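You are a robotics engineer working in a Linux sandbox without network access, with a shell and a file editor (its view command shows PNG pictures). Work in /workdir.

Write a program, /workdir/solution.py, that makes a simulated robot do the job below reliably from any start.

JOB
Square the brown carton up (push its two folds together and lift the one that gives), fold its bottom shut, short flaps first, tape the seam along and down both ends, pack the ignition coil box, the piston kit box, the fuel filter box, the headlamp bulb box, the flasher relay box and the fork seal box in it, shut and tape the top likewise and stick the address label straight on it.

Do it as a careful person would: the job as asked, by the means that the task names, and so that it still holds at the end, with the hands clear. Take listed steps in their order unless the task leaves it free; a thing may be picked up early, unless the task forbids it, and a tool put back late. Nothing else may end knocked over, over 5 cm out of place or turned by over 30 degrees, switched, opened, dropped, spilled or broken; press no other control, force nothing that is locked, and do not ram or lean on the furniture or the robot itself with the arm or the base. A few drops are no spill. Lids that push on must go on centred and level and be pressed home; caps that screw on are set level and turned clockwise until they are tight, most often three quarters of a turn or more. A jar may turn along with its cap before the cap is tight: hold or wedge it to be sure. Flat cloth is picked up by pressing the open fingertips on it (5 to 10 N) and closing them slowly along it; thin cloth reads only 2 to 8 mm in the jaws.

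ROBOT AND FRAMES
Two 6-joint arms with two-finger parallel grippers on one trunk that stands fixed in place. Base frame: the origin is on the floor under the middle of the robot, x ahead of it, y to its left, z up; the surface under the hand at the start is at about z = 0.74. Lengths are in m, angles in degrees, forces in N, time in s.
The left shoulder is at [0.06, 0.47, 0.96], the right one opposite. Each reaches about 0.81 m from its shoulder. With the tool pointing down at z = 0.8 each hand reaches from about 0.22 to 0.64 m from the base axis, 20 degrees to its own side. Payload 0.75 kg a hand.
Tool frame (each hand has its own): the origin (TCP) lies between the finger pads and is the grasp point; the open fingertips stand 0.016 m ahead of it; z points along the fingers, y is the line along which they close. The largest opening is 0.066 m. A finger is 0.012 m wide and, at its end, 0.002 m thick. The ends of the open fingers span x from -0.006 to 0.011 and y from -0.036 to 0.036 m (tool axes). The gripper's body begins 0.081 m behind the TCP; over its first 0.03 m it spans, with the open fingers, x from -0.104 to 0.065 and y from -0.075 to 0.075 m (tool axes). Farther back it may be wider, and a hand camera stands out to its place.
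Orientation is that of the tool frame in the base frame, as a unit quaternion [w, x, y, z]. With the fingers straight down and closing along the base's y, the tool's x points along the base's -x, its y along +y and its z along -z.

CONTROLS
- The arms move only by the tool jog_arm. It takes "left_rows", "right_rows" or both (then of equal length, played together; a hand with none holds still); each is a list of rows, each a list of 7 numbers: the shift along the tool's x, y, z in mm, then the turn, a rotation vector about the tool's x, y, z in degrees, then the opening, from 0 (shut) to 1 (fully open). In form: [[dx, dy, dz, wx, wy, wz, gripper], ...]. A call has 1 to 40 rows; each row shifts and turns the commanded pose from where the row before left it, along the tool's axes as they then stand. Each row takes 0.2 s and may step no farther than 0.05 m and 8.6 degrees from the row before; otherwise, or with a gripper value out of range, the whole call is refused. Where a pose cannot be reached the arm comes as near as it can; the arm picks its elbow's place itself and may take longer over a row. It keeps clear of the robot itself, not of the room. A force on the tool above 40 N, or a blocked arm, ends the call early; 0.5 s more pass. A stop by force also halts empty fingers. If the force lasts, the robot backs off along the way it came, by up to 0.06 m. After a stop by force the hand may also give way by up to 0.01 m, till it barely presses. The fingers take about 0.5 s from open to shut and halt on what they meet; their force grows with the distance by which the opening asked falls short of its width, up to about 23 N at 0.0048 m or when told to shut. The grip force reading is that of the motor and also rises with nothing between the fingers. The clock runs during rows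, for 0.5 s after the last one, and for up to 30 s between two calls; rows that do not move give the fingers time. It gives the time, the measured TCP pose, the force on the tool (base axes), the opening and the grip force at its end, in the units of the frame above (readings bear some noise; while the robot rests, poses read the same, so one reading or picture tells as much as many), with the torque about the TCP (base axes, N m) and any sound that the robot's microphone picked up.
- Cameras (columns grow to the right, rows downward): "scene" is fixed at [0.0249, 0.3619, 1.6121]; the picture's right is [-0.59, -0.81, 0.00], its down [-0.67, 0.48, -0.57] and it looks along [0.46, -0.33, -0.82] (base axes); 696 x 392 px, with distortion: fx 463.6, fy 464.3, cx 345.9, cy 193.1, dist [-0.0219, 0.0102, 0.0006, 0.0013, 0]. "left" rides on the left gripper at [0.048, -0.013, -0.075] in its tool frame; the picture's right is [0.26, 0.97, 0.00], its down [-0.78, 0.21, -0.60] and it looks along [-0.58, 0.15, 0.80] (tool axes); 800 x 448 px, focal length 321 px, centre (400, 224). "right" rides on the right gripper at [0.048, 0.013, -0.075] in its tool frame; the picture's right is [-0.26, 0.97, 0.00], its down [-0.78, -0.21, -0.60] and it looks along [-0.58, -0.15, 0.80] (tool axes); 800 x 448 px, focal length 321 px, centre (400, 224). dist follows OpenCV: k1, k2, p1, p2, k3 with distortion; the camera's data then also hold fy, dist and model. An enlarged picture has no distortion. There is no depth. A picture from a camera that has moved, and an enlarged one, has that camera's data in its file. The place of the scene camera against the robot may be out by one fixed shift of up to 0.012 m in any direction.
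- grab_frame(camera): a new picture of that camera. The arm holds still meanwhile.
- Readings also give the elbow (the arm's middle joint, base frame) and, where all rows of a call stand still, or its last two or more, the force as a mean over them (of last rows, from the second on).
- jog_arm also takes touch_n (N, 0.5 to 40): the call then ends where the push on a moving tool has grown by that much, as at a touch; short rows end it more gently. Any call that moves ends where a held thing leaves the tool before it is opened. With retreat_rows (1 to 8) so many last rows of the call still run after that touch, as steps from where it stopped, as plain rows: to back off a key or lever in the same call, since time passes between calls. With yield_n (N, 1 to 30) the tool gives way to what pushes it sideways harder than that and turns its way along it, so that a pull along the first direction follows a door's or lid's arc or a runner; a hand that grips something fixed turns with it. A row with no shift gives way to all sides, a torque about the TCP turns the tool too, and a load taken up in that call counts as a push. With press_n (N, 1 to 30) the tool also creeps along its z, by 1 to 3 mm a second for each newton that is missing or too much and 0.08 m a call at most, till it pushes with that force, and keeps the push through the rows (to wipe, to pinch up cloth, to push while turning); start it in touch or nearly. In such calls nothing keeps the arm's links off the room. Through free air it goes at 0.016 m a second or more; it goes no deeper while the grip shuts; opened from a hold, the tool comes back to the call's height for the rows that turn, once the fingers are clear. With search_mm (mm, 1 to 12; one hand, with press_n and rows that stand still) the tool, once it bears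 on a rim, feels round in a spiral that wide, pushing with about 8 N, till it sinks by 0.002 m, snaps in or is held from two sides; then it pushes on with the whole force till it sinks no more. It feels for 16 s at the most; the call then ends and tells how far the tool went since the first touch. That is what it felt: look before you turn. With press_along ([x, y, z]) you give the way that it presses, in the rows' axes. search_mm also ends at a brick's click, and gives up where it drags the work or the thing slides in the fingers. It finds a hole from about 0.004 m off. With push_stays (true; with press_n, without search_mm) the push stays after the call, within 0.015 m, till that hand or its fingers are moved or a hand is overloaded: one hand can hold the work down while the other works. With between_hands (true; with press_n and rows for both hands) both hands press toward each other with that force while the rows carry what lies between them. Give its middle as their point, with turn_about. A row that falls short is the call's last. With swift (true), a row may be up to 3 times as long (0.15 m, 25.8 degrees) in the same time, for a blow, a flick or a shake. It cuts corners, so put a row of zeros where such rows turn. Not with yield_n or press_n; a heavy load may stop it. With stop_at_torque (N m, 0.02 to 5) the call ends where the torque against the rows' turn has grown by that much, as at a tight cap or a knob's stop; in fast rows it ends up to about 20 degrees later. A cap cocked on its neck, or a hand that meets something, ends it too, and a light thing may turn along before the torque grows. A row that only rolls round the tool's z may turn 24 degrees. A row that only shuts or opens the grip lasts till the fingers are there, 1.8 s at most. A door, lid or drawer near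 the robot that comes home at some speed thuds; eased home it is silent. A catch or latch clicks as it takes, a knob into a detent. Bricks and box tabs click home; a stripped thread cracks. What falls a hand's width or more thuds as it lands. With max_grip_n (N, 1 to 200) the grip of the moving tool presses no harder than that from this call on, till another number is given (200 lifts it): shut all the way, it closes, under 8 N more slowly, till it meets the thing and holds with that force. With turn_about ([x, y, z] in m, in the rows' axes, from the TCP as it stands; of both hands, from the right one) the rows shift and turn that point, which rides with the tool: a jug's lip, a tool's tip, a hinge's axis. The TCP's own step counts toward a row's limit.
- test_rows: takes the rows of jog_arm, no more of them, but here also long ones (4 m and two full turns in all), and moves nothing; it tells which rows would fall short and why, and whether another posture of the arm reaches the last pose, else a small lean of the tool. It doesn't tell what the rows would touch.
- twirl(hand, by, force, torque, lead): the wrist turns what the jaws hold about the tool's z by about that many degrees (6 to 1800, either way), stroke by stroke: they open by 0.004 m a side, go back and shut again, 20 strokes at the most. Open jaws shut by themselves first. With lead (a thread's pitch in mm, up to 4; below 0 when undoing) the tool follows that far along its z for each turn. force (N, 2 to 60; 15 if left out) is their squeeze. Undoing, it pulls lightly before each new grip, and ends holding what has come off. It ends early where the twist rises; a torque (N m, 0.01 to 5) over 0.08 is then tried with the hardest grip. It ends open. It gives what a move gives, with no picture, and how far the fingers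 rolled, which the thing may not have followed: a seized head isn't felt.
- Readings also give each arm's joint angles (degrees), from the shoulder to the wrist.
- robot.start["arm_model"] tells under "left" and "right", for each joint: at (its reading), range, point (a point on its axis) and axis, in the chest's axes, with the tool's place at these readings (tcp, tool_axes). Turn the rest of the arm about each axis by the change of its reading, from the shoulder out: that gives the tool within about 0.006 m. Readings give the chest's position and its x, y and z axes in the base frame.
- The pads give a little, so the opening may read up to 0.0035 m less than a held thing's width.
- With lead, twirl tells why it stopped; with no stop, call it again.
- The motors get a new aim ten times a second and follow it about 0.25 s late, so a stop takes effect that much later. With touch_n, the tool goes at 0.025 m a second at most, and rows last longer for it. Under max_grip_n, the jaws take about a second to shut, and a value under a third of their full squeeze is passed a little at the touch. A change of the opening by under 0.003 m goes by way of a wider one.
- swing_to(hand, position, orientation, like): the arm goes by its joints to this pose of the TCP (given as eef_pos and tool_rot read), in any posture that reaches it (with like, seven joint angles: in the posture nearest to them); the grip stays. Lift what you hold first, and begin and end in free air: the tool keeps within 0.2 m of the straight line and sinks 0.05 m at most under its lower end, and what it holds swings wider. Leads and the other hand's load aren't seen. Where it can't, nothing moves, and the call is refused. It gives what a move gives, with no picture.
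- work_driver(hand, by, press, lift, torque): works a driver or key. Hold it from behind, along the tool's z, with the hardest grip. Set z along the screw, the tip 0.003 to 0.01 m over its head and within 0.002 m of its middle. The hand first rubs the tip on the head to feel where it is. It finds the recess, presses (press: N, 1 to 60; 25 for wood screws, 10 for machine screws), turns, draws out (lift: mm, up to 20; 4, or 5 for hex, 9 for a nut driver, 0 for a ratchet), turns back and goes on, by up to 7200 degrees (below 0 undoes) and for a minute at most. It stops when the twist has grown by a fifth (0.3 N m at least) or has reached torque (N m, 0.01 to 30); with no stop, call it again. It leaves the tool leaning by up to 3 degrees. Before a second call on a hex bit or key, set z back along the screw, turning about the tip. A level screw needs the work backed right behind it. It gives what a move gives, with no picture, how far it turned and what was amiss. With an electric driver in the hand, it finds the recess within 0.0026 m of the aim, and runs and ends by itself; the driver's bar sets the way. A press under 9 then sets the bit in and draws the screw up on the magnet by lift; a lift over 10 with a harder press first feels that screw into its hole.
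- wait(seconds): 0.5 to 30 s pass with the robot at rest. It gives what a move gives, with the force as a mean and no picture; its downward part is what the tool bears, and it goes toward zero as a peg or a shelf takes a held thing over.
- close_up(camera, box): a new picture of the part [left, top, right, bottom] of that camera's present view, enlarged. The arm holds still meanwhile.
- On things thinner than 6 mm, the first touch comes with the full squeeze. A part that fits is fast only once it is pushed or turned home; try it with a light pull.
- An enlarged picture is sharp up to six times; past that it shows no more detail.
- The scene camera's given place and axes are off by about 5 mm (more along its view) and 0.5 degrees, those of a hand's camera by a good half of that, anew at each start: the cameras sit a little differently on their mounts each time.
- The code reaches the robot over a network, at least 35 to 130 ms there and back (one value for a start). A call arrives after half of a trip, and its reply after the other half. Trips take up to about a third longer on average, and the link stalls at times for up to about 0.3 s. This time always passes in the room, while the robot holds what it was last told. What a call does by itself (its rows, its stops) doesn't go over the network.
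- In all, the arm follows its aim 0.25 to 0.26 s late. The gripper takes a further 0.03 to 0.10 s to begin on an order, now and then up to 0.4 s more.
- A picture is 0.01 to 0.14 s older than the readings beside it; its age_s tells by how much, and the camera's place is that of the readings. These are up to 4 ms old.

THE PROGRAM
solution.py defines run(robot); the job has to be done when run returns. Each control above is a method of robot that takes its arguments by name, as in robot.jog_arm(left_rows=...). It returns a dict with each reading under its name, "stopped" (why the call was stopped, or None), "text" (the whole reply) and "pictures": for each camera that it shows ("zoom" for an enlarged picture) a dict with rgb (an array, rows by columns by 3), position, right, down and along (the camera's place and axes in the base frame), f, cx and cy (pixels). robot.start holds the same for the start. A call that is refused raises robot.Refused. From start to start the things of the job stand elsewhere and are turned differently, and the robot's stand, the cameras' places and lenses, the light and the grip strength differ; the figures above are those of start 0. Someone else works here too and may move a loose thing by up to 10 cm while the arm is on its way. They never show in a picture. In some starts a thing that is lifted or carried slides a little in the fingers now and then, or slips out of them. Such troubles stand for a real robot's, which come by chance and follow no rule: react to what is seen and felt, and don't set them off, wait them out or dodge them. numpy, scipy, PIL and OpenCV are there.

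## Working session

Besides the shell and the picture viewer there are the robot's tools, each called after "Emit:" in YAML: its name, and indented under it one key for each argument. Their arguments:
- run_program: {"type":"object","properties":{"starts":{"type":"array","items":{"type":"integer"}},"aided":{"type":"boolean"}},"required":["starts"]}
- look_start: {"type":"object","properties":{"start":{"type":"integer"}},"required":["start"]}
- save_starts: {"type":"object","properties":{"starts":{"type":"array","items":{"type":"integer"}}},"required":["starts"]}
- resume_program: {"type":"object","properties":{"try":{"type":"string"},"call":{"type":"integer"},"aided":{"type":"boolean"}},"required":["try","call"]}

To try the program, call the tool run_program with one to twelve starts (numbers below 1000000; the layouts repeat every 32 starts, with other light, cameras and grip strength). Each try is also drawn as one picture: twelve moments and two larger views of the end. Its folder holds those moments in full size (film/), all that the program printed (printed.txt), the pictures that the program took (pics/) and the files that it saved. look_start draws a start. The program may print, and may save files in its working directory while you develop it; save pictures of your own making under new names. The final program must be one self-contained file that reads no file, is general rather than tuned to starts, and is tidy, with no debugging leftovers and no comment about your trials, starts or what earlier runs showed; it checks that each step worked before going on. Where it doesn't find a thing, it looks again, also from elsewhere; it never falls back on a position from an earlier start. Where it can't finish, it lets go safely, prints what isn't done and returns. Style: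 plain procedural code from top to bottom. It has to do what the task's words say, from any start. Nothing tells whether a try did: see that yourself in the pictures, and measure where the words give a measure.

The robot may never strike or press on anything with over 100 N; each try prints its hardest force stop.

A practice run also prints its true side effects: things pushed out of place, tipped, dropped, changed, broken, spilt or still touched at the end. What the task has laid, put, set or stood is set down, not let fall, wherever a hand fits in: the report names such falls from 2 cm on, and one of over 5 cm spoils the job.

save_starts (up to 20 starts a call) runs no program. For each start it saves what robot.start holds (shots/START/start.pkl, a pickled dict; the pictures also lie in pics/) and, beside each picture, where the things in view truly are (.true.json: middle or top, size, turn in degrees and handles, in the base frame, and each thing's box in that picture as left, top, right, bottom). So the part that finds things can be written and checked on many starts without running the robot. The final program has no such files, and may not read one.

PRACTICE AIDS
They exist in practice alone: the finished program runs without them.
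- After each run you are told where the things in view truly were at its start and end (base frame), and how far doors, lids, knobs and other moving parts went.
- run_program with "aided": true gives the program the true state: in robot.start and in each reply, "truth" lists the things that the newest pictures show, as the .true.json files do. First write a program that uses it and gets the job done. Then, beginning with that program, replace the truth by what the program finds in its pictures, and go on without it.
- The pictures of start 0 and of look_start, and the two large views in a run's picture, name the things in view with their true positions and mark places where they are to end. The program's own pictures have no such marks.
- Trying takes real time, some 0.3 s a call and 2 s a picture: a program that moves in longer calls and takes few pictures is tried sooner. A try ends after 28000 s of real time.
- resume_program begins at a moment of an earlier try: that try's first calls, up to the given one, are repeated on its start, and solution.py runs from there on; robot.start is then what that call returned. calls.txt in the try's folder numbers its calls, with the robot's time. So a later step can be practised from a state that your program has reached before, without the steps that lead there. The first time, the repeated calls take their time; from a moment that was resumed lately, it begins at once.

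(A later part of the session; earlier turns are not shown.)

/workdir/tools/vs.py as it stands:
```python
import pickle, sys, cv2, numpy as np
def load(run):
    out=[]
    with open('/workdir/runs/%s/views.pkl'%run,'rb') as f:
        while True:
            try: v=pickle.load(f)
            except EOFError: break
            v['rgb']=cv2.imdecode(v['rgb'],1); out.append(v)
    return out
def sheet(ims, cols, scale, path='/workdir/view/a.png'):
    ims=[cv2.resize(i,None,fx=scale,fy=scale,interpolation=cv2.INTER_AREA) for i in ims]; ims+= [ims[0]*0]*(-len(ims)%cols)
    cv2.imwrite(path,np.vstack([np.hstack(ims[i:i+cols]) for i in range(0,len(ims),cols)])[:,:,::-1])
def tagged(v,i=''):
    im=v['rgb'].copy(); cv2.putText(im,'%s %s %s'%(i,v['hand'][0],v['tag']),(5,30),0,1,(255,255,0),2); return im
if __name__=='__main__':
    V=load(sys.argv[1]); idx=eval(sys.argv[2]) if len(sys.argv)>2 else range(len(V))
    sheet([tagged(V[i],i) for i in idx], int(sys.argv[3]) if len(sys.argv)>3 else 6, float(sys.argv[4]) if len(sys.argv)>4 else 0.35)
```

Emit:
run_program:
  starts: [21,26,45,42,33,36,38,39]
  aided: true

```text
start 21: the program ran to its end; ended at 1263 s after 719 calls; force stops 0; side effects: none; picture: runs/085_start21/film.png
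truly, at the start (base frame, m): brown carton middle [0.472, 0.051, 0.742], turned -89.0 degrees; ignition coil box middle [0.563, 0.338, 0.764], turned -88.0 degrees; brown carton inside top [0.427, 0.05, 0.818], turned -89.0 degrees; piston kit box middle [0.376, 0.351, 0.765], turned -86.0 degrees; fuel filter box middle [0.468, 0.348, 0.762], turned -93.0 degrees; headlamp bulb box middle [0.469, 0.238, 0.763], turned -87.0 degrees; flasher relay box middle [0.564, 0.228, 0.763], turned -94.0 degrees; fork seal box middle [0.377, 0.245, 0.756], turned -92.0 degrees; address label middle [0.456, -0.475, 0.815], turned -81.0 degrees; brown carton back bottom flap middle [0.385, -0.101, 0.751], turned to 0.0 degrees (shut 90.0, open 0.0); brown carton right bottom flap middle [0.39, -0.136, 0.744], turned to -0.0 degrees (shut 90.0, open 0.0); brown carton front bottom flap middle [0.383, 0.049, 0.742], turned to 0.0 degrees (shut 90.0, open 0.0); brown carton back wall middle [0.474, -0.099, 0.751], turned to 178.0 degrees (shut 90.0, open 0.0); brown carton left bottom flap middle [0.386, 0.084, 0.748], turned to 0.0 degrees (shut 90.0, open 0.0); brown carton left wall middle [0.471, 0.086, 0.748], turned to 2.0 degrees (shut 90.0, open 0.0); order tray middle [0.469, 0.293, 0.746], turned -90.0 degrees
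truly, at the end (base frame, m): brown carton middle [0.448, 0.013, 0.792], turned -36.0 degrees; address label middle [0.385, -0.072, 0.845], turned -126.0 degrees; red tape gun middle [0.435, -0.306, 0.769], turned 5.0 degrees; label feeder middle [0.482, -0.471, 0.777], turned -81.0 degrees; order tray middle [0.468, 0.298, 0.746], turned -89.0 degrees; brown carton back wall middle [0.364, -0.116, 0.792], turned to 92.4 degrees (shut 90.0, open 0.0); brown carton back top flap middle [0.386, -0.084, 0.843], turned to 90.0 degrees (shut 90.0, open 0.0); brown carton right top flap middle [0.465, -0.095, 0.839], turned to 89.9 degrees (shut 90.0, open 0.0); brown carton right wall middle [0.497, -0.116, 0.792], turned to 87.6 degrees (shut 90.0, open 0.0); brown carton left top flap middle [0.347, -0.007, 0.839], turned to 89.9 degrees (shut 90.0, open 0.0); brown carton back bottom flap middle [0.386, -0.084, 0.742], turned to 90.0 degrees (shut 90.0, open 0.0); brown carton front top flap middle [0.426, -0.018, 0.843], turned to 90.3 degrees (shut 90.0, open 0.0); brown carton left wall middle [0.315, 0.014, 0.792], turned to 87.6 degrees (shut 90.0, open 0.0); rusty pad pin middle [0.583, 0.654, 0.921], turned -105.0 degrees; worn brake pad middle [0.583, 0.653, 0.907], turned -105.0 degrees; worn brake pad middle [0.587, 0.667, 0.907], turned 75.0 degrees
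truly, parts that move: brown carton back bottom flap turns from 90 (shut) to 0 (open) degrees: 0 at the start, -2.2 to 90.3 on the way, 90 at the end; brown carton right bottom flap turns from 90 (shut) to 0 (open) degrees: -0 at the start, -0.1 to 131.6 on the way, 89.7 at the end; brown carton front bottom flap turns from 90 (shut) to 0 (open) degrees: 0 at the start, -0.5 to 90.5 on the way, 90 at the end; brown carton back wall turns from 90 (shut) to 0 (open) degrees: 178 at the start, 45 to 178 on the way, 92.4 at the end; brown carton left bottom flap turns from 90 (shut) to 0 (open) degrees: 0 at the start, 0 to 134 on the way, 89.7 at the end; brown carton left wall turns from 90 (shut) to 0 (open) degrees: 2 at the start, 2 to 90.9 on the way, 87.6 at the end; brown carton left top flap turns from 90 (shut) to 0 (open) degrees: 0 at the start, 0 to 127.6 on the way, 89.9 at the end; brown carton front top flap turns from 90 (shut) to 0 (open) degrees: 0 at the start, -1.2 to 90.4 on the way, 90.3 at the end
The carton is packed, taped and labelled.

start 26: the program ran to its end; ended at 701 s after 403 calls; force stops 0; side effects: none; picture: runs/085_start26/film.png
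truly, at the start (base frame, m): brown carton middle [0.36, -0.015, 0.742], turned -94.0 degrees; ignition coil box middle [0.482, 0.293, 0.764], turned -92.0 degrees; brown carton inside top [0.315, -0.011, 0.818], turned -94.0 degrees; piston kit box middle [0.297, 0.32, 0.765], turned -90.0 degrees; fuel filter box middle [0.388, 0.31, 0.762], turned -97.0 degrees; headlamp bulb box middle [0.38, 0.2, 0.763], turned -91.0 degrees; flasher relay box middle [0.474, 0.183, 0.763], turned -98.0 degrees; fork seal box middle [0.289, 0.214, 0.756], turned -96.0 degrees; address label middle [0.496, -0.523, 0.815], turned -99.0 degrees; order tray middle [0.384, 0.255, 0.746], turned -94.0 degrees; brown carton front bottom flap middle [0.271, -0.008, 0.742], turned to 0.0 degrees (shut 90.0, open 0.0); brown carton left bottom flap middle [0.278, 0.027, 0.748], turned to 0.0 degrees (shut 90.0, open 0.0); brown carton left wall middle [0.363, 0.02, 0.748], turned to 2.0 degrees (shut 90.0, open 0.0); brown carton back bottom flap middle [0.26, -0.158, 0.751], turned to 0.0 degrees (shut 90.0, open 0.0); brown carton back wall middle [0.349, -0.164, 0.751], turned to 178.0 degrees (shut 90.0, open 0.0); new pad pin middle [0.487, 0.458, 0.766], turned 35.0 degrees
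truly, at the end (base frame, m): brown carton middle [0.418, 0.046, 0.792], turned -50.0 degrees; ignition coil box middle [0.48, 0.309, 0.764], turned -90.0 degrees; piston kit box middle [0.294, 0.329, 0.765], turned -88.0 degrees; fuel filter box middle [0.386, 0.323, 0.762], turned -95.0 degrees; headlamp bulb box middle [0.382, 0.216, 0.763], turned -89.0 degrees; flasher relay box middle [0.476, 0.205, 0.763], turned -93.0 degrees; fork seal box middle [0.29, 0.223, 0.756], turned -94.0 degrees; address label middle [0.496, -0.523, 0.815], turned -99.0 degrees; red tape gun middle [0.389, -0.344, 0.769], turned -1.0 degrees; order tray middle [0.384, 0.268, 0.746], turned -92.0 degrees; brown carton left top flap middle [0.288, 0.079, 0.877], turned to -0.0 degrees (shut 90.0, open 0.0); brown carton back top flap middle [0.303, -0.057, 0.881], turned to -0.5 degrees (shut 90.0, open 0.0); brown carton right top flap middle [0.433, -0.091, 0.877], turned to -0.0 degrees (shut 90.0, open 0.0); new pad pin middle [0.487, 0.458, 0.766], turned 35.0 degrees; brown carton left wall middle [0.288, 0.079, 0.793], turned to 88.4 degrees (shut 90.0, open 0.0); brown carton back wall middle [0.303, -0.057, 0.793], turned to 91.6 degrees (shut 90.0, open 0.0)
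truly, parts that move: brown carton front bottom flap turns from 90 (shut) to 0 (open) degrees: 0 at the start, -1.9 to 90.5 on the way, 90.2 at the end; brown carton left bottom flap turns from 90 (shut) to 0 (open) degrees: 0 at the start, 0 to 134.3 on the way, 89.9 at the end; brown carton left wall turns from 90 (shut) to 0 (open) degrees: 2 at the start, 2 to 90.5 on the way, 88.4 at the end; brown carton back bottom flap turns from 90 (shut) to 0 (open) degrees: 0 at the start, -1.6 to 90.3 on the way, 89.9 at the end; brown carton back wall turns from 90 (shut) to 0 (open) degrees: 178 at the start, 45 to 178 on the way, 91.6 at the end; brown carton left top flap turns from 90 (shut) to 0 (open) degrees: 0 at the start, 0 to 0 on the way, -0 at the end; brown carton back top flap turns from 90 (shut) to 0 (open) degrees: 0 at the start, -0.5 to 0.7 on the way, -0.5 at the end; brown carton front top flap turns from 90 (shut) to 0 (open) degrees: 0 at the start, 0 to 0.8 on the way, 0.8 at the end
Stopped: the piston kit box is not found.
Not done: pack the piston kit box, pack the fuel filter box, pack the flasher relay box, pack the headlamp bulb box, pack the ignition coil box, pack the fork seal box, shut its top, tape its top, stick the label on straight.

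start 45: the program ran to its end; ended at 1289 s after 739 calls; force stops 0; side effects: none; picture: runs/085_start45/film.png
truly, at the start (base frame, m): brown carton middle [0.453, 0.053, 0.742], turned -101.0 degrees; ignition coil box middle [0.574, 0.353, 0.764], turned -87.0 degrees; brown carton inside top [0.409, 0.062, 0.818], turned -101.0 degrees; piston kit box middle [0.387, 0.363, 0.765], turned -85.0 degrees; fuel filter box middle [0.479, 0.361, 0.762], turned -92.0 degrees; headlamp bulb box middle [0.48, 0.251, 0.763], turned -86.0 degrees; flasher relay box middle [0.576, 0.243, 0.763], turned -93.0 degrees; fork seal box middle [0.388, 0.257, 0.756], turned -91.0 degrees; address label middle [0.454, -0.476, 0.815], turned -94.0 degrees; order tray middle [0.48, 0.306, 0.746], turned -89.0 degrees; brown carton back bottom flap middle [0.337, -0.077, 0.751], turned to 0.0 degrees (shut 90.0, open 0.0); new pad pin middle [0.537, 0.508, 0.766], turned 35.0 degrees; new brake pad middle [0.6, 0.485, 0.783], turned -90.0 degrees; rusty pad pin middle [0.583, 0.654, 0.921], turned -105.0 degrees; brown carton back wall middle [0.424, -0.094, 0.751], turned to 178.0 degrees (shut 90.0, open 0.0); brown carton front bottom flap middle [0.366, 0.07, 0.742], turned to 0.0 degrees (shut 90.0, open 0.0)
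truly, at the end (base frame, m): brown carton middle [0.44, 0.013, 0.792], turned -36.0 degrees; address label middle [0.375, -0.074, 0.845], turned -126.0 degrees; red tape gun middle [0.427, -0.284, 0.769], turned 2.0 degrees; label feeder middle [0.48, -0.478, 0.777], turned -94.0 degrees; brown carton back wall middle [0.356, -0.115, 0.792], turned to 92.6 degrees (shut 90.0, open 0.0); brown carton back top flap middle [0.379, -0.084, 0.843], turned to 90.0 degrees (shut 90.0, open 0.0); order tray middle [0.48, 0.307, 0.746], turned -89.0 degrees; brown carton right top flap middle [0.457, -0.095, 0.839], turned to 89.9 degrees (shut 90.0, open 0.0); new pad pin middle [0.537, 0.508, 0.766], turned 35.0 degrees; brown carton right wall middle [0.489, -0.116, 0.792], turned to 87.4 degrees (shut 90.0, open 0.0); brown carton left top flap middle [0.339, -0.007, 0.839], turned to 89.9 degrees (shut 90.0, open 0.0); brown carton back bottom flap middle [0.379, -0.084, 0.742], turned to 90.0 degrees (shut 90.0, open 0.0); brown carton front top flap middle [0.418, -0.018, 0.843], turned to 90.3 degrees (shut 90.0, open 0.0); brown carton left wall middle [0.307, 0.014, 0.792], turned to 87.4 degrees (shut 90.0, open 0.0); rusty pad pin middle [0.583, 0.654, 0.921], turned -105.0 degrees; new brake pad middle [0.6, 0.485, 0.783], turned -90.0 degrees
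truly, parts that move: brown carton back bottom flap turns from 90 (shut) to 0 (open) degrees: 0 at the start, -2.2 to 90.3 on the way, 90 at the end; brown carton back wall turns from 90 (shut) to 0 (open) degrees: 178 at the start, 45.5 to 178 on the way, 92.6 at the end; brown carton front bottom flap turns from 90 (shut) to 0 (open) degrees: 0 at the start, -0.8 to 90.4 on the way, 90 at the end; brown carton left bottom flap turns from 90 (shut) to 0 (open) degrees: 0 at the start, 0 to 132.9 on the way, 89.7 at the end; brown carton left wall turns from 90 (shut) to 0 (open) degrees: 2 at the start, 2 to 90 on the way, 87.4 at the end; brown carton left top flap turns from 90 (shut) to 0 (open) degrees: 0 at the start, 0 to 127.8 on the way, 89.9 at the end; brown carton back top flap turns from 90 (shut) to 0 (open) degrees: 0 at the start, -1.5 to 90.3 on the way, 90 at the end; brown carton front top flap turns from 90 (shut) to 0 (open) degrees: 0 at the start, 0 to 90.3 on the way, 90.3 at the end
The carton is packed, taped and labelled.

start 42: the program ran to its end; ended at 1247 s after 737 calls; force stops 0; side effects: none; picture: runs/085_start42/film.png
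truly, at the start (base frame, m): brown carton middle [0.418, 0.053, 0.742], turned -94.0 degrees; ignition coil box middle [0.593, 0.349, 0.764], turned -93.0 degrees; brown carton inside top [0.374, 0.056, 0.818], turned -94.0 degrees; piston kit box middle [0.408, 0.378, 0.765], turned -91.0 degrees; fuel filter box middle [0.5, 0.367, 0.762], turned -98.0 degrees; headlamp bulb box middle [0.49, 0.257, 0.763], turned -92.0 degrees; flasher relay box middle [0.584, 0.239, 0.763], turned -99.0 degrees; fork seal box middle [0.399, 0.273, 0.756], turned -97.0 degrees; address label middle [0.465, -0.482, 0.815], turned -71.0 degrees; order tray middle [0.495, 0.312, 0.746], turned -95.0 degrees; new pad pin middle [0.537, 0.508, 0.766], turned 35.0 degrees; new brake pad middle [0.6, 0.485, 0.783], turned -90.0 degrees; brown carton back bottom flap middle [0.32, -0.091, 0.751], turned to 0.0 degrees (shut 90.0, open 0.0); pad holder middle [0.575, 0.51, 0.753], turned -90.0 degrees; new brake pad middle [0.6, 0.535, 0.783], turned -90.0 degrees; brown carton right bottom flap middle [0.322, -0.126, 0.744], turned to -0.0 degrees (shut 90.0, open 0.0)
truly, at the end (base frame, m): brown carton middle [0.433, 0.011, 0.792], turned -35.0 degrees; address label middle [0.371, -0.074, 0.845], turned -126.0 degrees; brown carton back top flap middle [0.37, -0.086, 0.843], turned to 90.0 degrees (shut 90.0, open 0.0); brown carton back wall middle [0.348, -0.117, 0.792], turned to 91.8 degrees (shut 90.0, open 0.0); red tape gun middle [0.464, -0.281, 0.769], turned -8.0 degrees; label feeder middle [0.49, -0.473, 0.777], turned -71.0 degrees; order tray middle [0.495, 0.312, 0.746], turned -95.0 degrees; brown carton right top flap middle [0.45, -0.097, 0.839], turned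 to 89.9 degrees (shut 90.0, open 0.0); brown carton right wall middle [0.482, -0.118, 0.792], turned to 88.2 degrees (shut 90.0, open 0.0); brown carton left top flap middle [0.331, -0.01, 0.839], turned to 89.9 degrees (shut 90.0, open 0.0); brown carton back bottom flap middle [0.37, -0.086, 0.742], turned to 90.0 degrees (shut 90.0, open 0.0); brown carton front top flap middle [0.411, -0.02, 0.843], turned to 90.3 degrees (shut 90.0, open 0.0); brown carton left wall middle [0.299, 0.011, 0.792], turned to 88.2 degrees (shut 90.0, open 0.0)
truly, parts that move: brown carton back bottom flap turns from 90 (shut) to 0 (open) degrees: 0 at the start, -1.7 to 90.3 on the way, 90 at the end; brown carton right bottom flap turns from 90 (shut) to 0 (open) degrees: -0 at the start, -0.1 to 126.3 on the way, 89.7 at the end; brown carton left wall turns from 90 (shut) to 0 (open) degrees: 2 at the start, 2 to 90.5 on the way, 88.2 at the end; brown carton left top flap turns from 90 (shut) to 0 (open) degrees: 0 at the start, 0 to 125.1 on the way, 89.9 at the end; brown carton left bottom flap turns from 90 (shut) to 0 (open) degrees: 0 at the start, 0 to 131.5 on the way, 89.7 at the end; brown carton front bottom flap turns from 90 (shut) to 0 (open) degrees: 0 at the start, -0.2 to 90.5 on the way, 90 at the end; brown carton back wall turns from 90 (shut) to 0 (open) degrees: 178 at the start, 45 to 178 on the way, 91.8 at the end; brown carton front top flap turns from 90 (shut) to 0 (open) degrees: 0 at the start, -0.5 to 90.4 on the way, 90.3 at the end
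The carton is packed, taped and labelled.

start 33: the program ran to its end; ended at 1262 s after 734 calls; force stops 0; side effects: none; picture: runs/085_start33/film.png
truly, at the start (base frame, m): brown carton middle [0.46, 0.05, 0.742], turned -90.0 degrees; ignition coil box middle [0.557, 0.342, 0.764], turned -96.0 degrees; brown carton inside top [0.415, 0.05, 0.818], turned -90.0 degrees; piston kit box middle [0.374, 0.379, 0.765], turned -94.0 degrees; fuel filter box middle [0.464, 0.364, 0.762], turned -101.0 degrees; headlamp bulb box middle [0.45, 0.255, 0.763], turned -95.0 degrees; flasher relay box middle [0.543, 0.232, 0.763], turned -102.0 degrees; fork seal box middle [0.36, 0.274, 0.756], turned -100.0 degrees; address label middle [0.538, -0.474, 0.815], turned -98.0 degrees; brown carton back bottom flap middle [0.371, -0.1, 0.751], turned to 0.0 degrees (shut 90.0, open 0.0); brown carton back wall middle [0.46, -0.1, 0.751], turned to 178.0 degrees (shut 90.0, open 0.0); brown carton front bottom flap middle [0.371, 0.05, 0.742], turned to 0.0 degrees (shut 90.0, open 0.0); brown carton left bottom flap middle [0.375, 0.085, 0.748], turned to 0.0 degrees (shut 90.0, open 0.0); brown carton left wall middle [0.46, 0.085, 0.748], turned to 2.0 degrees (shut 90.0, open 0.0); brown carton back top flap middle [0.549, -0.1, 0.751], turned to 0.0 degrees (shut 90.0, open 0.0); brown carton front top flap middle [0.549, 0.05, 0.742], turned to 0.0 degrees (shut 90.0, open 0.0)
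truly, at the end (base frame, m): brown carton middle [0.429, 0.018, 0.792], turned -35.0 degrees; address label middle [0.365, -0.067, 0.845], turned -125.0 degrees; red tape gun middle [0.454, -0.306, 0.769], turned 7.0 degrees; order tray middle [0.457, 0.312, 0.746], turned -97.0 degrees; brown carton back top flap middle [0.368, -0.08, 0.843], turned to 90.0 degrees (shut 90.0, open 0.0); brown carton back wall middle [0.346, -0.111, 0.792], turned to 92.1 degrees (shut 90.0, open 0.0); brown carton right wall middle [0.479, -0.111, 0.792], turned to 87.9 degrees (shut 90.0, open 0.0); new pad pin middle [0.537, 0.508, 0.766], turned 35.0 degrees; label feeder middle [0.564, -0.477, 0.777], turned -98.0 degrees; brown carton left top flap middle [0.328, -0.003, 0.839], turned to 89.9 degrees (shut 90.0, open 0.0); brown carton back bottom flap middle [0.368, -0.08, 0.742], turned to 90.0 degrees (shut 90.0, open 0.0); brown carton front top flap middle [0.407, -0.013, 0.843], turned to 90.3 degrees (shut 90.0, open 0.0); brown carton left wall middle [0.296, 0.017, 0.792], turned to 87.9 degrees (shut 90.0, open 0.0); new brake pad middle [0.6, 0.485, 0.783], turned -90.0 degrees; pad holder middle [0.575, 0.51, 0.753], turned -90.0 degrees
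truly, parts that move: brown carton back bottom flap turns from 90 (shut) to 0 (open) degrees: 0 at the start, -1.9 to 90.3 on the way, 90 at the end; brown carton back wall turns from 90 (shut) to 0 (open) degrees: 178 at the start, 45 to 178 on the way, 92.1 at the end; brown carton front bottom flap turns from 90 (shut) to 0 (open) degrees: 0 at the start, -0.4 to 90.4 on the way, 90 at the end; brown carton left bottom flap turns from 90 (shut) to 0 (open) degrees: 0 at the start, 0 to 134.4 on the way, 89.7 at the end; brown carton left wall turns from 90 (shut) to 0 (open) degrees: 2 at the start, 2 to 90.9 on the way, 87.9 at the end; brown carton back top flap turns from 90 (shut) to 0 (open) degrees: 0 at the start, -2 to 90.3 on the way, 90 at the end; brown carton front top flap turns from 90 (shut) to 0 (open) degrees: 0 at the start, -1.4 to 90.4 on the way, 90.3 at the end; brown carton left top flap turns from 90 (shut) to 0 (open) degrees: 0 at the start, 0 to 126 on the way, 89.9 at the end
The carton is packed, taped and labelled.

start 36: the program ran to its end; ended at 1310 s after 730 calls; force stops 0; side effects: none; picture: runs/085_start36/film.png
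truly, at the start (base frame, m): brown carton middle [0.435, 0.054, 0.742], turned -103.0 degrees; ignition coil box middle [0.588, 0.358, 0.764], turned -87.0 degrees; brown carton inside top [0.391, 0.064, 0.818], turned -103.0 degrees; piston kit box middle [0.401, 0.369, 0.765], turned -85.0 degrees; fuel filter box middle [0.493, 0.367, 0.762], turned -92.0 degrees; headlamp bulb box middle [0.494, 0.257, 0.763], turned -86.0 degrees; flasher relay box middle [0.589, 0.248, 0.763], turned -93.0 degrees; fork seal box middle [0.402, 0.263, 0.756], turned -91.0 degrees; address label middle [0.55, -0.464, 0.815], turned -94.0 degrees; brown carton back bottom flap middle [0.315, -0.072, 0.751], turned to 0.0 degrees (shut 90.0, open 0.0); order tray middle [0.494, 0.312, 0.746], turned -89.0 degrees; brown carton back wall middle [0.402, -0.092, 0.751], turned to 178.0 degrees (shut 90.0, open 0.0); brown carton front bottom flap middle [0.348, 0.074, 0.742], turned to 0.0 degrees (shut 90.0, open 0.0); brown carton back top flap middle [0.488, -0.111, 0.751], turned to 0.0 degrees (shut 90.0, open 0.0); brown carton left bottom flap middle [0.36, 0.107, 0.748], turned to 0.0 degrees (shut 90.0, open 0.0); brown carton left wall middle [0.442, 0.089, 0.748], turned to 2.0 degrees (shut 90.0, open 0.0)
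truly, at the end (base frame, m): brown carton middle [0.433, 0.015, 0.792], turned -36.0 degrees; address label middle [0.371, -0.069, 0.845], turned -126.0 degrees; red tape gun middle [0.432, -0.301, 0.769], turned -5.0 degrees; brown carton back top flap middle [0.37, -0.082, 0.843], turned to 90.0 degrees (shut 90.0, open 0.0); brown carton back wall middle [0.348, -0.113, 0.792], turned to 92.2 degrees (shut 90.0, open 0.0); order tray middle [0.494, 0.312, 0.746], turned -89.0 degrees; brown carton right top flap middle [0.449, -0.093, 0.839], turned to 89.9 degrees (shut 90.0, open 0.0); new pad pin middle [0.537, 0.508, 0.766], turned 35.0 degrees; brown carton right wall middle [0.481, -0.115, 0.792], turned to 87.8 degrees (shut 90.0, open 0.0); brown carton left top flap middle [0.332, -0.004, 0.839], turned to 89.9 degrees (shut 90.0, open 0.0); brown carton back bottom flap middle [0.37, -0.082, 0.742], turned to 90.0 degrees (shut 90.0, open 0.0); label feeder middle [0.576, -0.466, 0.777], turned -94.0 degrees; brown carton front top flap middle [0.411, -0.016, 0.843], turned to 90.3 degrees (shut 90.0, open 0.0); brown carton left wall middle [0.3, 0.017, 0.792], turned to 87.8 degrees (shut 90.0, open 0.0); rusty pad pin middle [0.583, 0.654, 0.921], turned -105.0 degrees; new brake pad middle [0.6, 0.485, 0.783], turned -90.0 degrees
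truly, parts that move: brown carton back bottom flap turns from 90 (shut) to 0 (open) degrees: 0 at the start, -1.7 to 90.3 on the way, 90 at the end; brown carton back wall turns from 90 (shut) to 0 (open) degrees: 178 at the start, 45 to 178 on the way, 92.2 at the end; brown carton front bottom flap turns from 90 (shut) to 0 (open) degrees: 0 at the start, -0.5 to 90.4 on the way, 90 at the end; brown carton back top flap turns from 90 (shut) to 0 (open) degrees: 0 at the start, -2.3 to 90.3 on the way, 90 at the end; brown carton left bottom flap turns from 90 (shut) to 0 (open) degrees: 0 at the start, 0 to 133.2 on the way, 89.7 at the end; brown carton left wall turns from 90 (shut) to 0 (open) degrees: 2 at the start, 2 to 91 on the way, 87.8 at the end; brown carton left top flap turns from 90 (shut) to 0 (open) degrees: 0 at the start, 0 to 128 on the way, 89.9 at the end; brown carton front top flap turns from 90 (shut) to 0 (open) degrees: 0 at the start, -1.5 to 90.4 on the way, 90.3 at the end
The carton is packed, taped and labelled.

start 38: the program ran to its end; ended at 1259 s after 727 calls; force stops 0; side effects: none; picture: runs/085_start38/film.png
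truly, at the start (base frame, m): brown carton middle [0.46, 0.05, 0.742], turned -90.0 degrees; ignition coil box middle [0.584, 0.342, 0.764], turned -92.0 degrees; brown carton inside top [0.415, 0.05, 0.818], turned -90.0 degrees; piston kit box middle [0.399, 0.369, 0.765], turned -90.0 degrees; fuel filter box middle [0.49, 0.359, 0.762], turned -97.0 degrees; headlamp bulb box middle [0.482, 0.249, 0.763], turned -91.0 degrees; flasher relay box middle [0.576, 0.232, 0.763], turned -98.0 degrees; fork seal box middle [0.391, 0.263, 0.756], turned -96.0 degrees; address label middle [0.493, -0.467, 0.815], turned -81.0 degrees; order tray middle [0.486, 0.304, 0.746], turned -94.0 degrees; brown carton back bottom flap middle [0.371, -0.1, 0.751], turned to 0.0 degrees (shut 90.0, open 0.0); brown carton front bottom flap middle [0.371, 0.05, 0.742], turned to 0.0 degrees (shut 90.0, open 0.0); new pad pin middle [0.537, 0.508, 0.766], turned 35.0 degrees; brown carton back wall middle [0.46, -0.1, 0.751], turned to 178.0 degrees (shut 90.0, open 0.0); brown carton left bottom flap middle [0.375, 0.085, 0.748], turned to 0.0 degrees (shut 90.0, open 0.0); brown carton left wall middle [0.46, 0.085, 0.748], turned to 2.0 degrees (shut 90.0, open 0.0)
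truly, at the end (base frame, m): brown carton middle [0.431, 0.013, 0.792], turned -37.0 degrees; address label middle [0.368, -0.072, 0.845], turned -127.0 degrees; red tape gun middle [0.427, -0.277, 0.769], turned -1.0 degrees; brown carton back top flap middle [0.367, -0.083, 0.843], turned to 90.0 degrees (shut 90.0, open 0.0); brown carton back wall middle [0.344, -0.114, 0.792], turned to 92.4 degrees (shut 90.0, open 0.0); order tray middle [0.486, 0.304, 0.746], turned -94.0 degrees; label feeder middle [0.518, -0.463, 0.777], turned -81.0 degrees; brown carton right top flap middle [0.445, -0.096, 0.839], turned to 89.9 degrees (shut 90.0, open 0.0); brown carton right wall middle [0.477, -0.118, 0.792], turned to 87.6 degrees (shut 90.0, open 0.0); new pad pin middle [0.537, 0.508, 0.766], turned 35.0 degrees; brown carton left top flap middle [0.329, -0.005, 0.839], turned to 89.9 degrees (shut 90.0, open 0.0); brown carton back bottom flap middle [0.367, -0.083, 0.742], turned to 90.0 degrees (shut 90.0, open 0.0); brown carton front top flap middle [0.408, -0.018, 0.843], turned to 90.3 degrees (shut 90.0, open 0.0); brown carton left wall middle [0.298, 0.016, 0.792], turned to 87.6 degrees (shut 90.0, open 0.0); new brake pad middle [0.6, 0.485, 0.783], turned -90.0 degrees; rusty pad pin middle [0.583, 0.654, 0.921], turned -105.0 degrees
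truly, parts that move: brown carton back bottom flap turns from 90 (shut) to 0 (open) degrees: 0 at the start, -1.7 to 90.3 on the way, 90 at the end; brown carton front bottom flap turns from 90 (shut) to 0 (open) degrees: 0 at the start, -1.5 to 90.5 on the way, 90 at the end; brown carton back wall turns from 90 (shut) to 0 (open) degrees: 178 at the start, 45 to 178 on the way, 92.4 at the end; brown carton left bottom flap turns from 90 (shut) to 0 (open) degrees: 0 at the start, 0 to 130.6 on the way, 89.7 at the end; brown carton left wall turns from 90 (shut) to 0 (open) degrees: 2 at the start, 2 to 90.4 on the way, 87.6 at the end; brown carton left top flap turns from 90 (shut) to 0 (open) degrees: 0 at the start, 0 to 125.7 on the way, 89.9 at the end; brown carton back top flap turns from 90 (shut) to 0 (open) degrees: 0 at the start, -1.4 to 90.3 on the way, 90 at the end; brown carton front top flap turns from 90 (shut) to 0 (open) degrees: 0 at the start, -0.2 to 90.4 on the way, 90.3 at the end
The carton is packed, taped and labelled.

start 39: the program ran to its end; ended at 1294 s after 733 calls; force stops 0; side effects: none; picture: runs/085_start39/film.png
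truly, at the start (base frame, m): brown carton middle [0.46, 0.05, 0.742], turned -90.0 degrees; ignition coil box middle [0.546, 0.339, 0.764], turned -91.0 degrees; brown carton inside top [0.415, 0.05, 0.818], turned -90.0 degrees; piston kit box middle [0.36, 0.362, 0.765], turned -89.0 degrees; fuel filter box middle [0.452, 0.354, 0.762], turned -96.0 degrees; headlamp bulb box middle [0.446, 0.244, 0.763], turned -90.0 degrees; flasher relay box middle [0.54, 0.229, 0.763], turned -97.0 degrees; fork seal box middle [0.355, 0.256, 0.756], turned -95.0 degrees; address label middle [0.474, -0.482, 0.815], turned -76.0 degrees; order tray middle [0.449, 0.299, 0.746], turned -93.0 degrees; new pad pin middle [0.537, 0.508, 0.766], turned 35.0 degrees; brown carton left wall middle [0.46, 0.085, 0.748], turned to 2.0 degrees (shut 90.0, open 0.0); new brake pad middle [0.6, 0.485, 0.783], turned -90.0 degrees; brown carton left bottom flap middle [0.375, 0.085, 0.748], turned to 0.0 degrees (shut 90.0, open 0.0); brown carton back bottom flap middle [0.371, -0.1, 0.751], turned to 0.0 degrees (shut 90.0, open 0.0); brown carton left top flap middle [0.545, 0.085, 0.748], turned to 0.0 degrees (shut 90.0, open 0.0)
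truly, at the end (base frame, m): brown carton middle [0.433, 0.013, 0.792], turned -34.0 degrees; address label middle [0.37, -0.073, 0.845], turned -125.0 degrees; red tape gun middle [0.426, -0.309, 0.769], turned 2.0 degrees; order tray middle [0.449, 0.302, 0.746], turned -92.0 degrees; brown carton back top flap middle [0.375, -0.086, 0.843], turned to 90.0 degrees (shut 90.0, open 0.0); brown carton back wall middle [0.353, -0.118, 0.792], turned to 92.6 degrees (shut 90.0, open 0.0); label feeder middle [0.499, -0.476, 0.777], turned -76.0 degrees; brown carton right top flap middle [0.454, -0.094, 0.839], turned to 89.9 degrees (shut 90.0, open 0.0); new pad pin middle [0.537, 0.508, 0.766], turned 35.0 degrees; brown carton right wall middle [0.486, -0.114, 0.792], turned to 87.4 degrees (shut 90.0, open 0.0); brown carton left top flap middle [0.333, -0.01, 0.839], turned to 89.9 degrees (shut 90.0, open 0.0); brown carton front top flap middle [0.412, -0.018, 0.843], turned to 90.3 degrees (shut 90.0, open 0.0); brown carton left wall middle [0.3, 0.01, 0.792], turned to 87.4 degrees (shut 90.0, open 0.0); rusty pad pin middle [0.583, 0.654, 0.921], turned -105.0 degrees; new brake pad middle [0.6, 0.485, 0.783], turned -90.0 degrees; pad holder middle [0.575, 0.51, 0.753], turned -90.0 degrees
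truly, parts that move: brown carton left wall turns from 90 (shut) to 0 (open) degrees: 2 at the start, 2 to 91 on the way, 87.4 at the end; brown carton left bottom flap turns from 90 (shut) to 0 (open) degrees: 0 at the start, 0 to 131.9 on the way, 89.7 at the end; brown carton back bottom flap turns from 90 (shut) to 0 (open) degrees: 0 at the start, -2.3 to 90.3 on the way, 90 at the end; brown carton left top flap turns from 90 (shut) to 0 (open) degrees: 0 at the start, 0 to 127.5 on the way, 89.9 at the end; brown carton front bottom flap turns from 90 (shut) to 0 (open) degrees: 0 at the start, -0.6 to 90.4 on the way, 90 at the end; brown carton front top flap turns from 90 (shut) to 0 (open) degrees: 0 at the start, 0 to 90.3 on the way, 90.3 at the end; brown carton back wall turns from 90 (shut) to 0 (open) degrees: 178 at the start, 45 to 178 on the way, 92.6 at the end; brown carton back top flap turns from 90 (shut) to 0 (open) degrees: 0 at the start, -2.2 to 90.3 on the way, 90 at the end
The carton is packed, taped and labelled.
```

```bash
cd /workdir; grep -v SOUND runs/085_start26/log.txt | tail -22 | cut -c1-260; grep -h "stock" runs/085_start26/log.txt | cut -c1-400; for s in 21 45 42 33 36 38 39; do echo == $s; grep "LEAN\|POSTURE\|SLIPPED\|TROUBLE\|stopped\|SLOW\|askew\|READS" runs/085_start$s/log.txt | cut -c1-170 | head -12; done
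```

```text
610    red tape gun {'centre': [0.389, -0.344, 0.769], 'yaw': -1.0, 'tilt': 0, 'foot_top_z': [0.74, 0.798], 'handles': [[0.295, -0.36, 0.769]]}
623 carton 0.88 [  0.397  -0.055 147.      0.13   85.56   90.36   85.86   89.34 ] off (4,-0,-2.0) shear 2 rb90 bb90 fb90 lb90
623 CHECKPOINT tape_its_bottom call 358
623 LEAN left 2 [0.434 0.051 0.881]
639 carry l e[3 3 -2] F[-4 -7 -2] w66 r e[0 0 1] F[6 9 -5] w65 ([0.438, 0.012, 0.866], 148.0, 90) bb90 fb90 rb90 lb90
642 carry l e[3 3 -1] F[-2 -8 0] w66 r e[-1 0 -1] F[2 6 -1] w66 ([0.404, 0.057, 0.951], 161.0, 91) bb90 fb90 rb90 lb90
648 carry l e[0 3 1] F[-1 -9 -1] w66 r e[1 -1 -1] F[3 9 1] w66 ([0.406, 0.056, 0.907], -20.0, 90) bb89 fb90 rb90 lb90 rw88
648 LEAN left 2 [0.434 0.051 0.881]
652 carry l e[0 3 -3] F[-6 -5 -1] w66 r e[1 0 -2] F[7 7 -1] w66 ([0.417, 0.043, 0.799], -50.0, 89) bb89 fb90 lb89 rb89
652 READS right [-13.4, -16.6, 11.6] stretch 0.337
653 carry l e[2 3 4] F[-5 -6 -3] w66 r e[2 1 4] F[8 9 -6] w66 ([0.417, 0.045, 0.792], -50.0, 90) bb89 fb90 lb89 rb89
653 LEAN left 1 [0.44  0.056 0.829]
653 LEAN left 2 [0.449 0.063 0.884]
669 carton 0.95 [  0.366  -0.01  130.     -2.43   -0.78    0.      1.86    0.36 ] off (5,-5,0.0) shear 2 
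669 CHECKPOINT turn_it_over call 378
675 carton 0.97 [  0.366  -0.01  130.     -3.93   -1.86   -0.66    1.5     1.5  ] off (5,-5,0.0) shear 2 
678 locate piston kit box 1.31 False (8,0,0.0)
681 locate piston kit box 0.96 False (8,0,0.0)
684 locate piston kit box 1.09 False (8,-0,2.0)
687 locate piston kit box 0.91 False (8,-1,0.0)
690 locate piston kit box 1.1 False (10,2,-2.0)
690 TROUBLE the piston kit box is not found [('pack', 1631), ('take_box', 1577), ('locate', 973)]
151 stock fla (2,-1,0.0) tra (6,-2,0.0) tap (-1,-3,1.0) lab (2,-5,-1.0) pis (10,-0,0.0) fue (8,-0,-1.0) fla (7,-2,-2.0) hea (6,-0,-1.0) ign (9,-1,0.0) for (6,0,-2.0)
== 21
183 READS right [-8.8, -8.7, 22.5] stretch 0.438
300 LEAN right 1 [ 0.47  -0.137  1.02 ]
321 LEAN right 1 [ 0.47  -0.137  1.02 ]
510 SLOW route right 51 0.1
529 stopped stopped in row 9 (right hand): the force on the tool changed by as much as was asked; the commanded pose now lies on the row's line, as far along as t
548 LEAN left 4 [0.479 0.034 0.905]
548 LEAN left 2 [0.464 0.014 0.855]
548 LEAN left 3 [0.464 0.014 0.893]
562 LEAN left 3 [0.471 0.024 0.863]
562 LEAN left 2 [0.466 0.017 0.855]
564 LEAN left 2 [0.464 0.014 0.855]
564 LEAN left 3 [0.464 0.014 0.893]
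== 45
192 LEAN left 1 [ 0.467 -0.006  0.987]
513 SLOW route right 50 0.2
532 stopped stopped in row 8 (right hand): the force on the tool changed by as much as was asked; the commanded pose now lies on the row's line, as far along as t
758 stopped left hand out of reach, approached as far as the arm can: row 1 (row 1: the arm can't take that pose from this posture; short by 0.0 m and 3.0 degrees
1154 SLOW route right 53 0.1
1173 stopped stopped in row 8 (right hand): the force on the tool changed by as much as was asked; the commanded pose now lies on the row's line, as far along as t
1215 SLOW route right 57 0.1
1237 SLOW route right 47 0.0
1282 label askew 0.09999999999999534
== 42
192 LEAN left 1 [ 0.47  -0.004  0.987]
502 SLOW route right 47 0.1
520 stopped stopped in row 8 (right hand): the force on the tool changed by as much as was asked; the commanded pose now lies on the row's line, as far along as t
1111 SLOW route right 51 0.2
1130 stopped stopped in row 8 (right hand): the force on the tool changed by as much as was asked; the commanded pose now lies on the row's line, as far along as t
1168 READS right [-17.6, -0.2, 17.3] stretch 0.218
1196 SLOW route right 47 0.0
1240 label askew -0.8599999999999985
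== 33
193 LEAN left 1 [ 0.464 -0.018  0.993]
412 READS left [2.2, -2.3, 24.1] stretch 0.449
517 SLOW route right 52 0.1
536 stopped stopped in row 8 (right hand): the force on the tool changed by as much as was asked; the commanded pose now lies on the row's line, as far along as t
703 LEAN left 1 [0.534 0.215 0.914]
719 SLOW route left 54 0.1
1123 SLOW route right 56 0.2
1143 stopped stopped in row 8 (right hand): the force on the tool changed by as much as was asked; the commanded pose now lies on the row's line, as far along as t
1183 READS right [-19.0, 0.0, 18.3] stretch 0.261
1189 SLOW route right 59 0.1
1211 SLOW route right 47 0.0
1256 label askew 0.16999999999999543
== 36
192 READS right [-5.8, -7.0, 25.1] stretch 0.405
230 READS right [-9.2, -10.7, 24.8] stretch 0.372
315 LEAN right 1 [ 0.471 -0.134  1.018]
337 LEAN right 1 [ 0.471 -0.134  1.018]
537 SLOW route right 48 0.1
556 stopped stopped in row 8 (right hand): the force on the tool changed by as much as was asked; the commanded pose now lies on the row's line, as far along as t
744 SLOW route left 52 0.1
765 stopped left hand out of reach, approached as far as the arm can: row 1 (row 1: the arm can't take that pose from this posture; short by 0.0 m and 3.0 degrees
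1166 SLOW route right 53 0.1
1186 stopped stopped in row 8 (right hand): the force on the tool changed by as much as was asked; the commanded pose now lies on the row's line, as far along as t
1232 SLOW route right 58 0.1
1256 SLOW route right 47 0.0
== 38
194 LEAN left 1 [ 0.466 -0.006  0.989]
511 SLOW route right 49 0.2
529 stopped stopped in row 8 (right hand): the force on the tool changed by as much as was asked; the commanded pose now lies on the row's line, as far along as t
1117 SLOW route right 53 0.2
1137 stopped stopped in row 9 (right hand): the force on the tool changed by as much as was asked; the commanded pose now lies on the row's line, as far along as t
1173 READS right [-16.9, -0.9, 17.5] stretch 0.222
1180 SLOW route right 85 0.2
1207 SLOW route right 47 0.0
1252 label askew -0.5800000000000134
== 39
195 LEAN left 1 [ 0.462 -0.021  0.988]
227 READS right [-11.3, -10.3, 25.7] stretch 0.368
531 SLOW route right 50 0.2
550 stopped stopped in row 9 (right hand): the force on the tool changed by as much as was asked; the commanded pose now lies on the row's line, as far along as t
739 SLOW route left 52 0.1
1022 READS left [-6.5, 10.7, 20.5] stretch 0.448
1023 READS left [-5.5, 16.6, 25.2] stretch 0.451
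1024 READS left [-3.0, 14.5, 18.9] stretch 0.454
1160 SLOW route right 53 0.2
1180 stopped stopped in row 8 (right hand): the force on the tool changed by as much as was asked; the commanded pose now lies on the row's line, as far along as t
1287 label askew -0.8200000000000257
```

View /workdir/runs/085_start26/film.png

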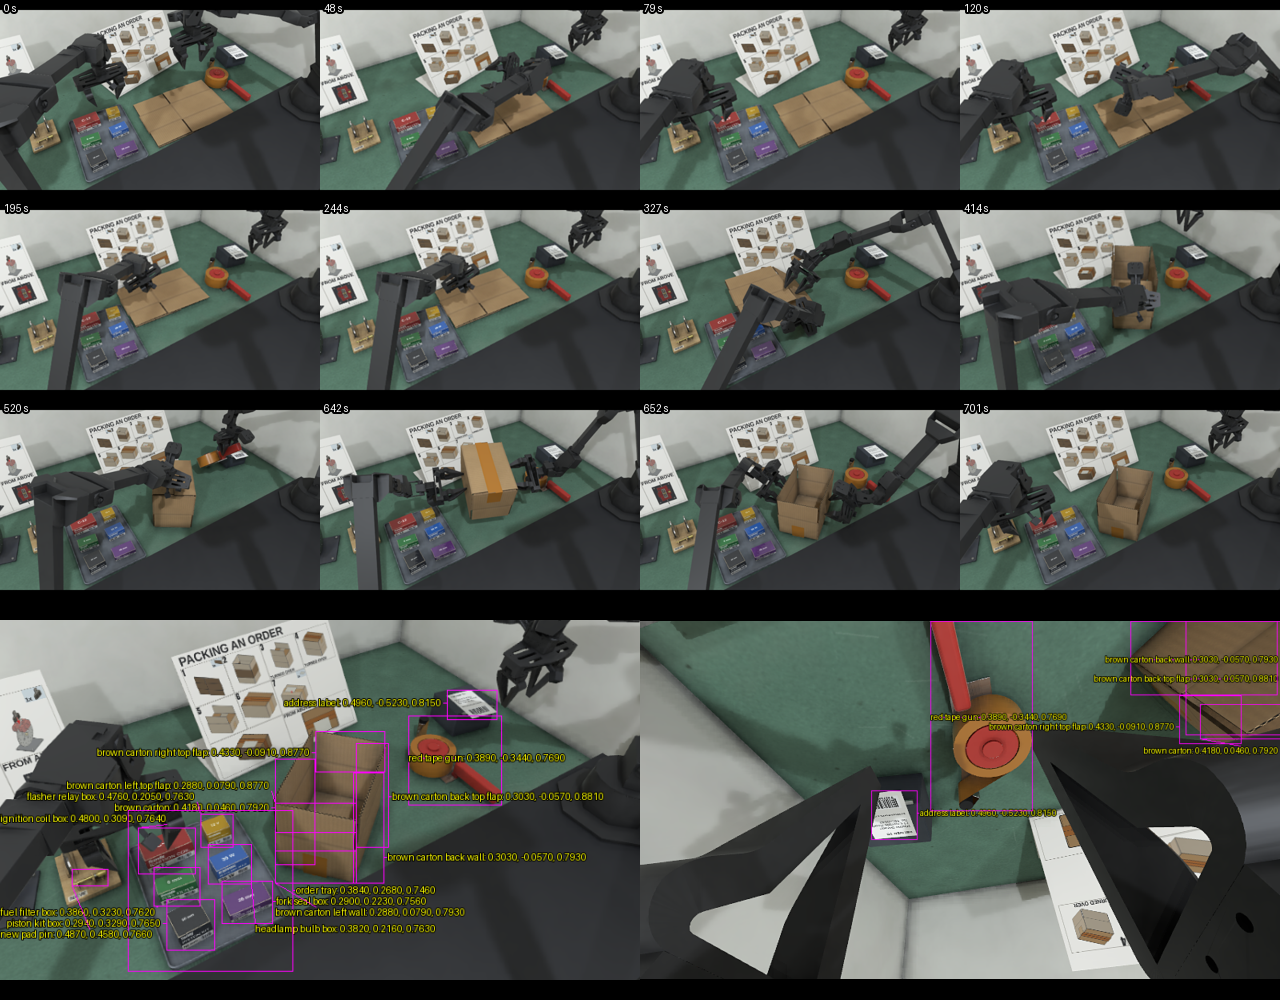

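```bash
cd /workdir; cat tools/lib.py; grep -h "locate piston" runs/08[0-5]_*/log.txt | awk '{print $6}' | sort -n | tr '\n' ' '; echo; for b in fuel flasher headlamp ignition fork; do grep -h "locate $b" runs/08[0-5]_*/log.txt | awk '{print $6}' | sort -n | head -8| tr '\n' ' '; echo; done; grep -h "calibrated" runs/08[45]_start26/log.txt | cut -c1-400;  grep -h "stock" runs/08[45]_*/log.txt | cut -c1-200
```

```text
import sys, os
os.chdir('/workdir')
src = ''.join(open('src/%s.py' % n).read() for n in ('kin', 'geom', 'move', 'dev', 'carton', 'calib', 'see', 'find') if os.path.exists('src/%s.py' % n))
exec(compile(src, 'all', 'exec'))
sys.path.insert(0,'/workdir/tools')
from vs import *
RUNS=['075_start%d'%k for k in (0,1,2,3,4,5,8,16)]+['074_start17']
def use(run, ck='calibrated'):
    S.clear(); S.update(pickle.load(open('runs/%s/ck_%s.pkl'%(run,ck),'rb'))); V=load(run); S.setdefault('table',0.74)
    if 'gain' not in S: S['gain']={h:colour_gain([v for v in V if v['hand']==h and v['tag']=='survey']) for h in HANDS}
    for v in V: v.setdefault('other',(np.zeros((0,3)),np.zeros(0))); prepare(v)
    return V
def overlay(v, faces, kind=None):
    im=v['rgb'].copy()
    if kind: e=evidence(v,kind); im=(im*0.6+np.where(e[...,None]>0,[100,0,100],np.where(e[...,None]<0,[0,0,0],[0,60,100]))).astype(np.uint8)
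    for c in np.round(project(v,faces)[0]*16).astype(np.int32): cv2.polylines(im,[c],True,(255,255,0),1,cv2.LINE_AA,4)
    return im
def T_of(V):
    T={}
    for v in V: T.update({t['name']:t for t in v['truth']})
    return T
0.91 0.96 1.09 1.1 1.31 1.45 1.8 1.81 1.9 1.91 1.93 1.95 1.95 1.96 1.96 1.97 1.97 1.98 1.98 1.98 1.99 1.99 2.0 2.0 2.01 2.01 2.01 2.02 2.02 2.02 2.02 2.02 2.04 2.04 2.04 2.05 2.05 2.05 2.05 2.06 2.06 2.06 2.06 2.07 2.08 2.08 2.09 2.11 2.11 2.12 2.12 2.13 2.13 2.15 2.32 2.33 2.34 2.44 
1.19 1.32 1.67 2.01 2.19 2.19 2.19 2.2 
2.07 2.18 2.19 2.21 2.21 2.21 2.21 2.22 
1.65 1.85 2.26 2.28 2.29 2.3 2.3 2.3 
2.14 2.3 2.31 2.31 2.32 2.32 2.32 2.32 
2.06 2.31 2.31 2.31 2.33 2.33 2.35 2.37 
151 calibrated [17, 113, 160, 126, 65, 87, 187, 181, 172, 78, 85, 85, 27, 148, 147, 122, 96, 137, 162, 168, 140, 123, 142, 88] [[-0.7, 0.2, -0.8, 1.2, -1.5, 0.7], [0.9, 0.3, -0.7, -3.8, 0.6, -0.3]] [0.3 0.6 0.4 1.  0.7 0.9]
151 calibrated [1, 112, 166, 140, 72, 82, 165, 177, 149, 81, 96, 81, 27, 128, 125, 116, 106, 114, 152, 157, 150, 117, 124, 69] [[-0.7, 0.2, -0.7, 1.2, -1.5, 0.6], [0.9, 0.3, -0.7, -3.8, 0.6, -0.3]] [0.3 0.6 0.3 1.  0.6 0.7]
152 stock fla (2,-0,0.0) tra (-2,1,0.0) tap (-5,3,2.0) lab (1,-2,-1.0) pis (-2,0,2.0) fue (-2,1,-1.0) fla (-1,1,0.0) hea (-1,2,-1.0) ign (-2,2,0.0) for (-2,2,0.0)
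153 stock fla (-4,-0,1.0) tra (-6,1,0.0) tap (-11,0,1.0) lab (-7,-2,1.0) pis (-7,4,0.0) fue (-6,3,-1.0) fla (-6,-1,0.0) hea (-7,-3,1.0) ign (-4,4,-2.0) for (-8,4,2.0)
156 stock fla (9,-8,0.0) tra (14,-7,-2.0) tap (-3,-4,-2.0) lab (-2,-8,-2.0) pis (16,-5,0.0) fue (16,-6,-1.0) fla (13,-10,-2.0) hea (13,-7,-3.0) ign (16,-9,-2.0) for (12,-4,-2.0)
154 stock fla (8,-4,0.0) tra (7,-4,-1.0) tap (1,-1,1.0) lab (5,-1,-1.0) pis (6,-2,1.0) fue (8,-2,0.0) fla (7,-5,-1.0) hea (7,-3,0.0) ign (7,-2,-1.0) for (7,-2,-1.0)
157 stock fla (2,-3,0.0) tra (1,1,-1.0) tap (-5,-2,1.0) lab (2,-5,1.0) pis (-2,-3,-1.0) fue (-2,-2,0.0) fla (-3,1,-1.0) hea (-2,3,0.0) ign (-4,-1,-1.0) for (-0,3,-1.0)
157 stock fla (2,-10,0.0) tra (4,-5,-1.0) tap (-9,-6,1.0) lab (-8,-9,-2.0) pis (6,-7,1.0) fue (5,-7,-2.0) fla (2,-11,-1.0) hea (4,-8,0.0) ign (4,-8,-1.0) for (3,-6,-1.0)
151 stock fla (2,-4,0.0) tra (9,-3,0.0) tap (-1,-3,1.0) lab (2,-5,-1.0) pis (10,-2,2.0) fue (9,-0,-1.0) fla (7,-2,-2.0) hea (7,-0,1.0) ign (8,-1,0.0) for (6,0,-2.0)
151 stock fla (4,-5,0.0) tra (3,-1,0.0) tap (-0,-1,1.0) lab (4,-4,1.0) pis (4,-1,0.0) fue (4,-1,-1.0) fla (4,-2,0.0) hea (4,-1,-1.0) ign (4,-1,-2.0) for (3,-1,0.0)
153 stock fla (-4,-0,1.0) tra (-6,1,0.0) tap (-11,-2,1.0) lab (-4,-3,1.0) pis (-8,3,0.0) fue (-6,1,-1.0) fla (-6,-1,0.0) hea (-7,-3,1.0) ign (-6,2,0.0) for (-7,3,0.0)
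151 stock fla (2,-1,0.0) tra (6,-2,0.0) tap (-1,-3,1.0) lab (2,-5,-1.0) pis (10,-0,0.0) fue (8,-0,-1.0) fla (7,-2,-2.0) hea (6,-0,-1.0) ign (9,-1,0.0) for (6,0,-2.0)
150 stock fla (2,-4,0.0) tra (2,-2,0.0) tap (-5,-3,-1.0) lab (-2,-4,0.0) pis (3,-3,2.0) fue (3,-3,1.0) fla (2,-1,0.0) hea (3,-0,1.0) ign (3,-3,0.0) for (1,-3,0.0)
158 stock fla (1,-1,1.0) tra (-0,2,-1.0) tap (-2,-0,2.0) lab (5,-0,0.0) pis (-1,3,1.0) fue (0,4,0.0) fla (2,1,1.0) hea (-0,1,0.0) ign (1,5,-1.0) for (0,2,1.0)
151 stock fla (5,-0,0.0) tra (3,3,0.0) tap (1,1,0.0) lab (5,2,-1.0) pis (0,4,0.0) fue (1,3,-1.0) fla (3,2,0.0) hea (2,2,1.0) ign (2,4,0.0) for (1,1,0.0)
156 stock fla (-1,-4,0.0) tra (-3,-6,-1.0) tap (-7,-4,-1.0) lab (-4,-1,0.0) pis (0,-4,-1.0) fue (-1,-4,0.0) fla (-0,2,-1.0) hea (-0,-1,-2.0) ign (-1,-2,1.0) for (-1,-5,-1.0)
150 stock fla (4,-0,2.0) tra (1,3,-1.0) tap (-0,1,0.0) lab (5,-0,1.0) pis (0,2,1.0) fue (1,3,0.0) fla (1,1,1.0) hea (1,2,2.0) ign (3,3,1.0) for (0,1,1.0)
152 stock fla (-6,-2,1.0) tra (-6,-0,-1.0) tap (-9,-1,1.0) lab (-6,-1,0.0) pis (-8,-1,-1.0) fue (-7,1,0.0) fla (-7,-2,-1.0) hea (-6,0,0.0) ign (-7,-0,-1.0) for (-7,-0,1.0)
```

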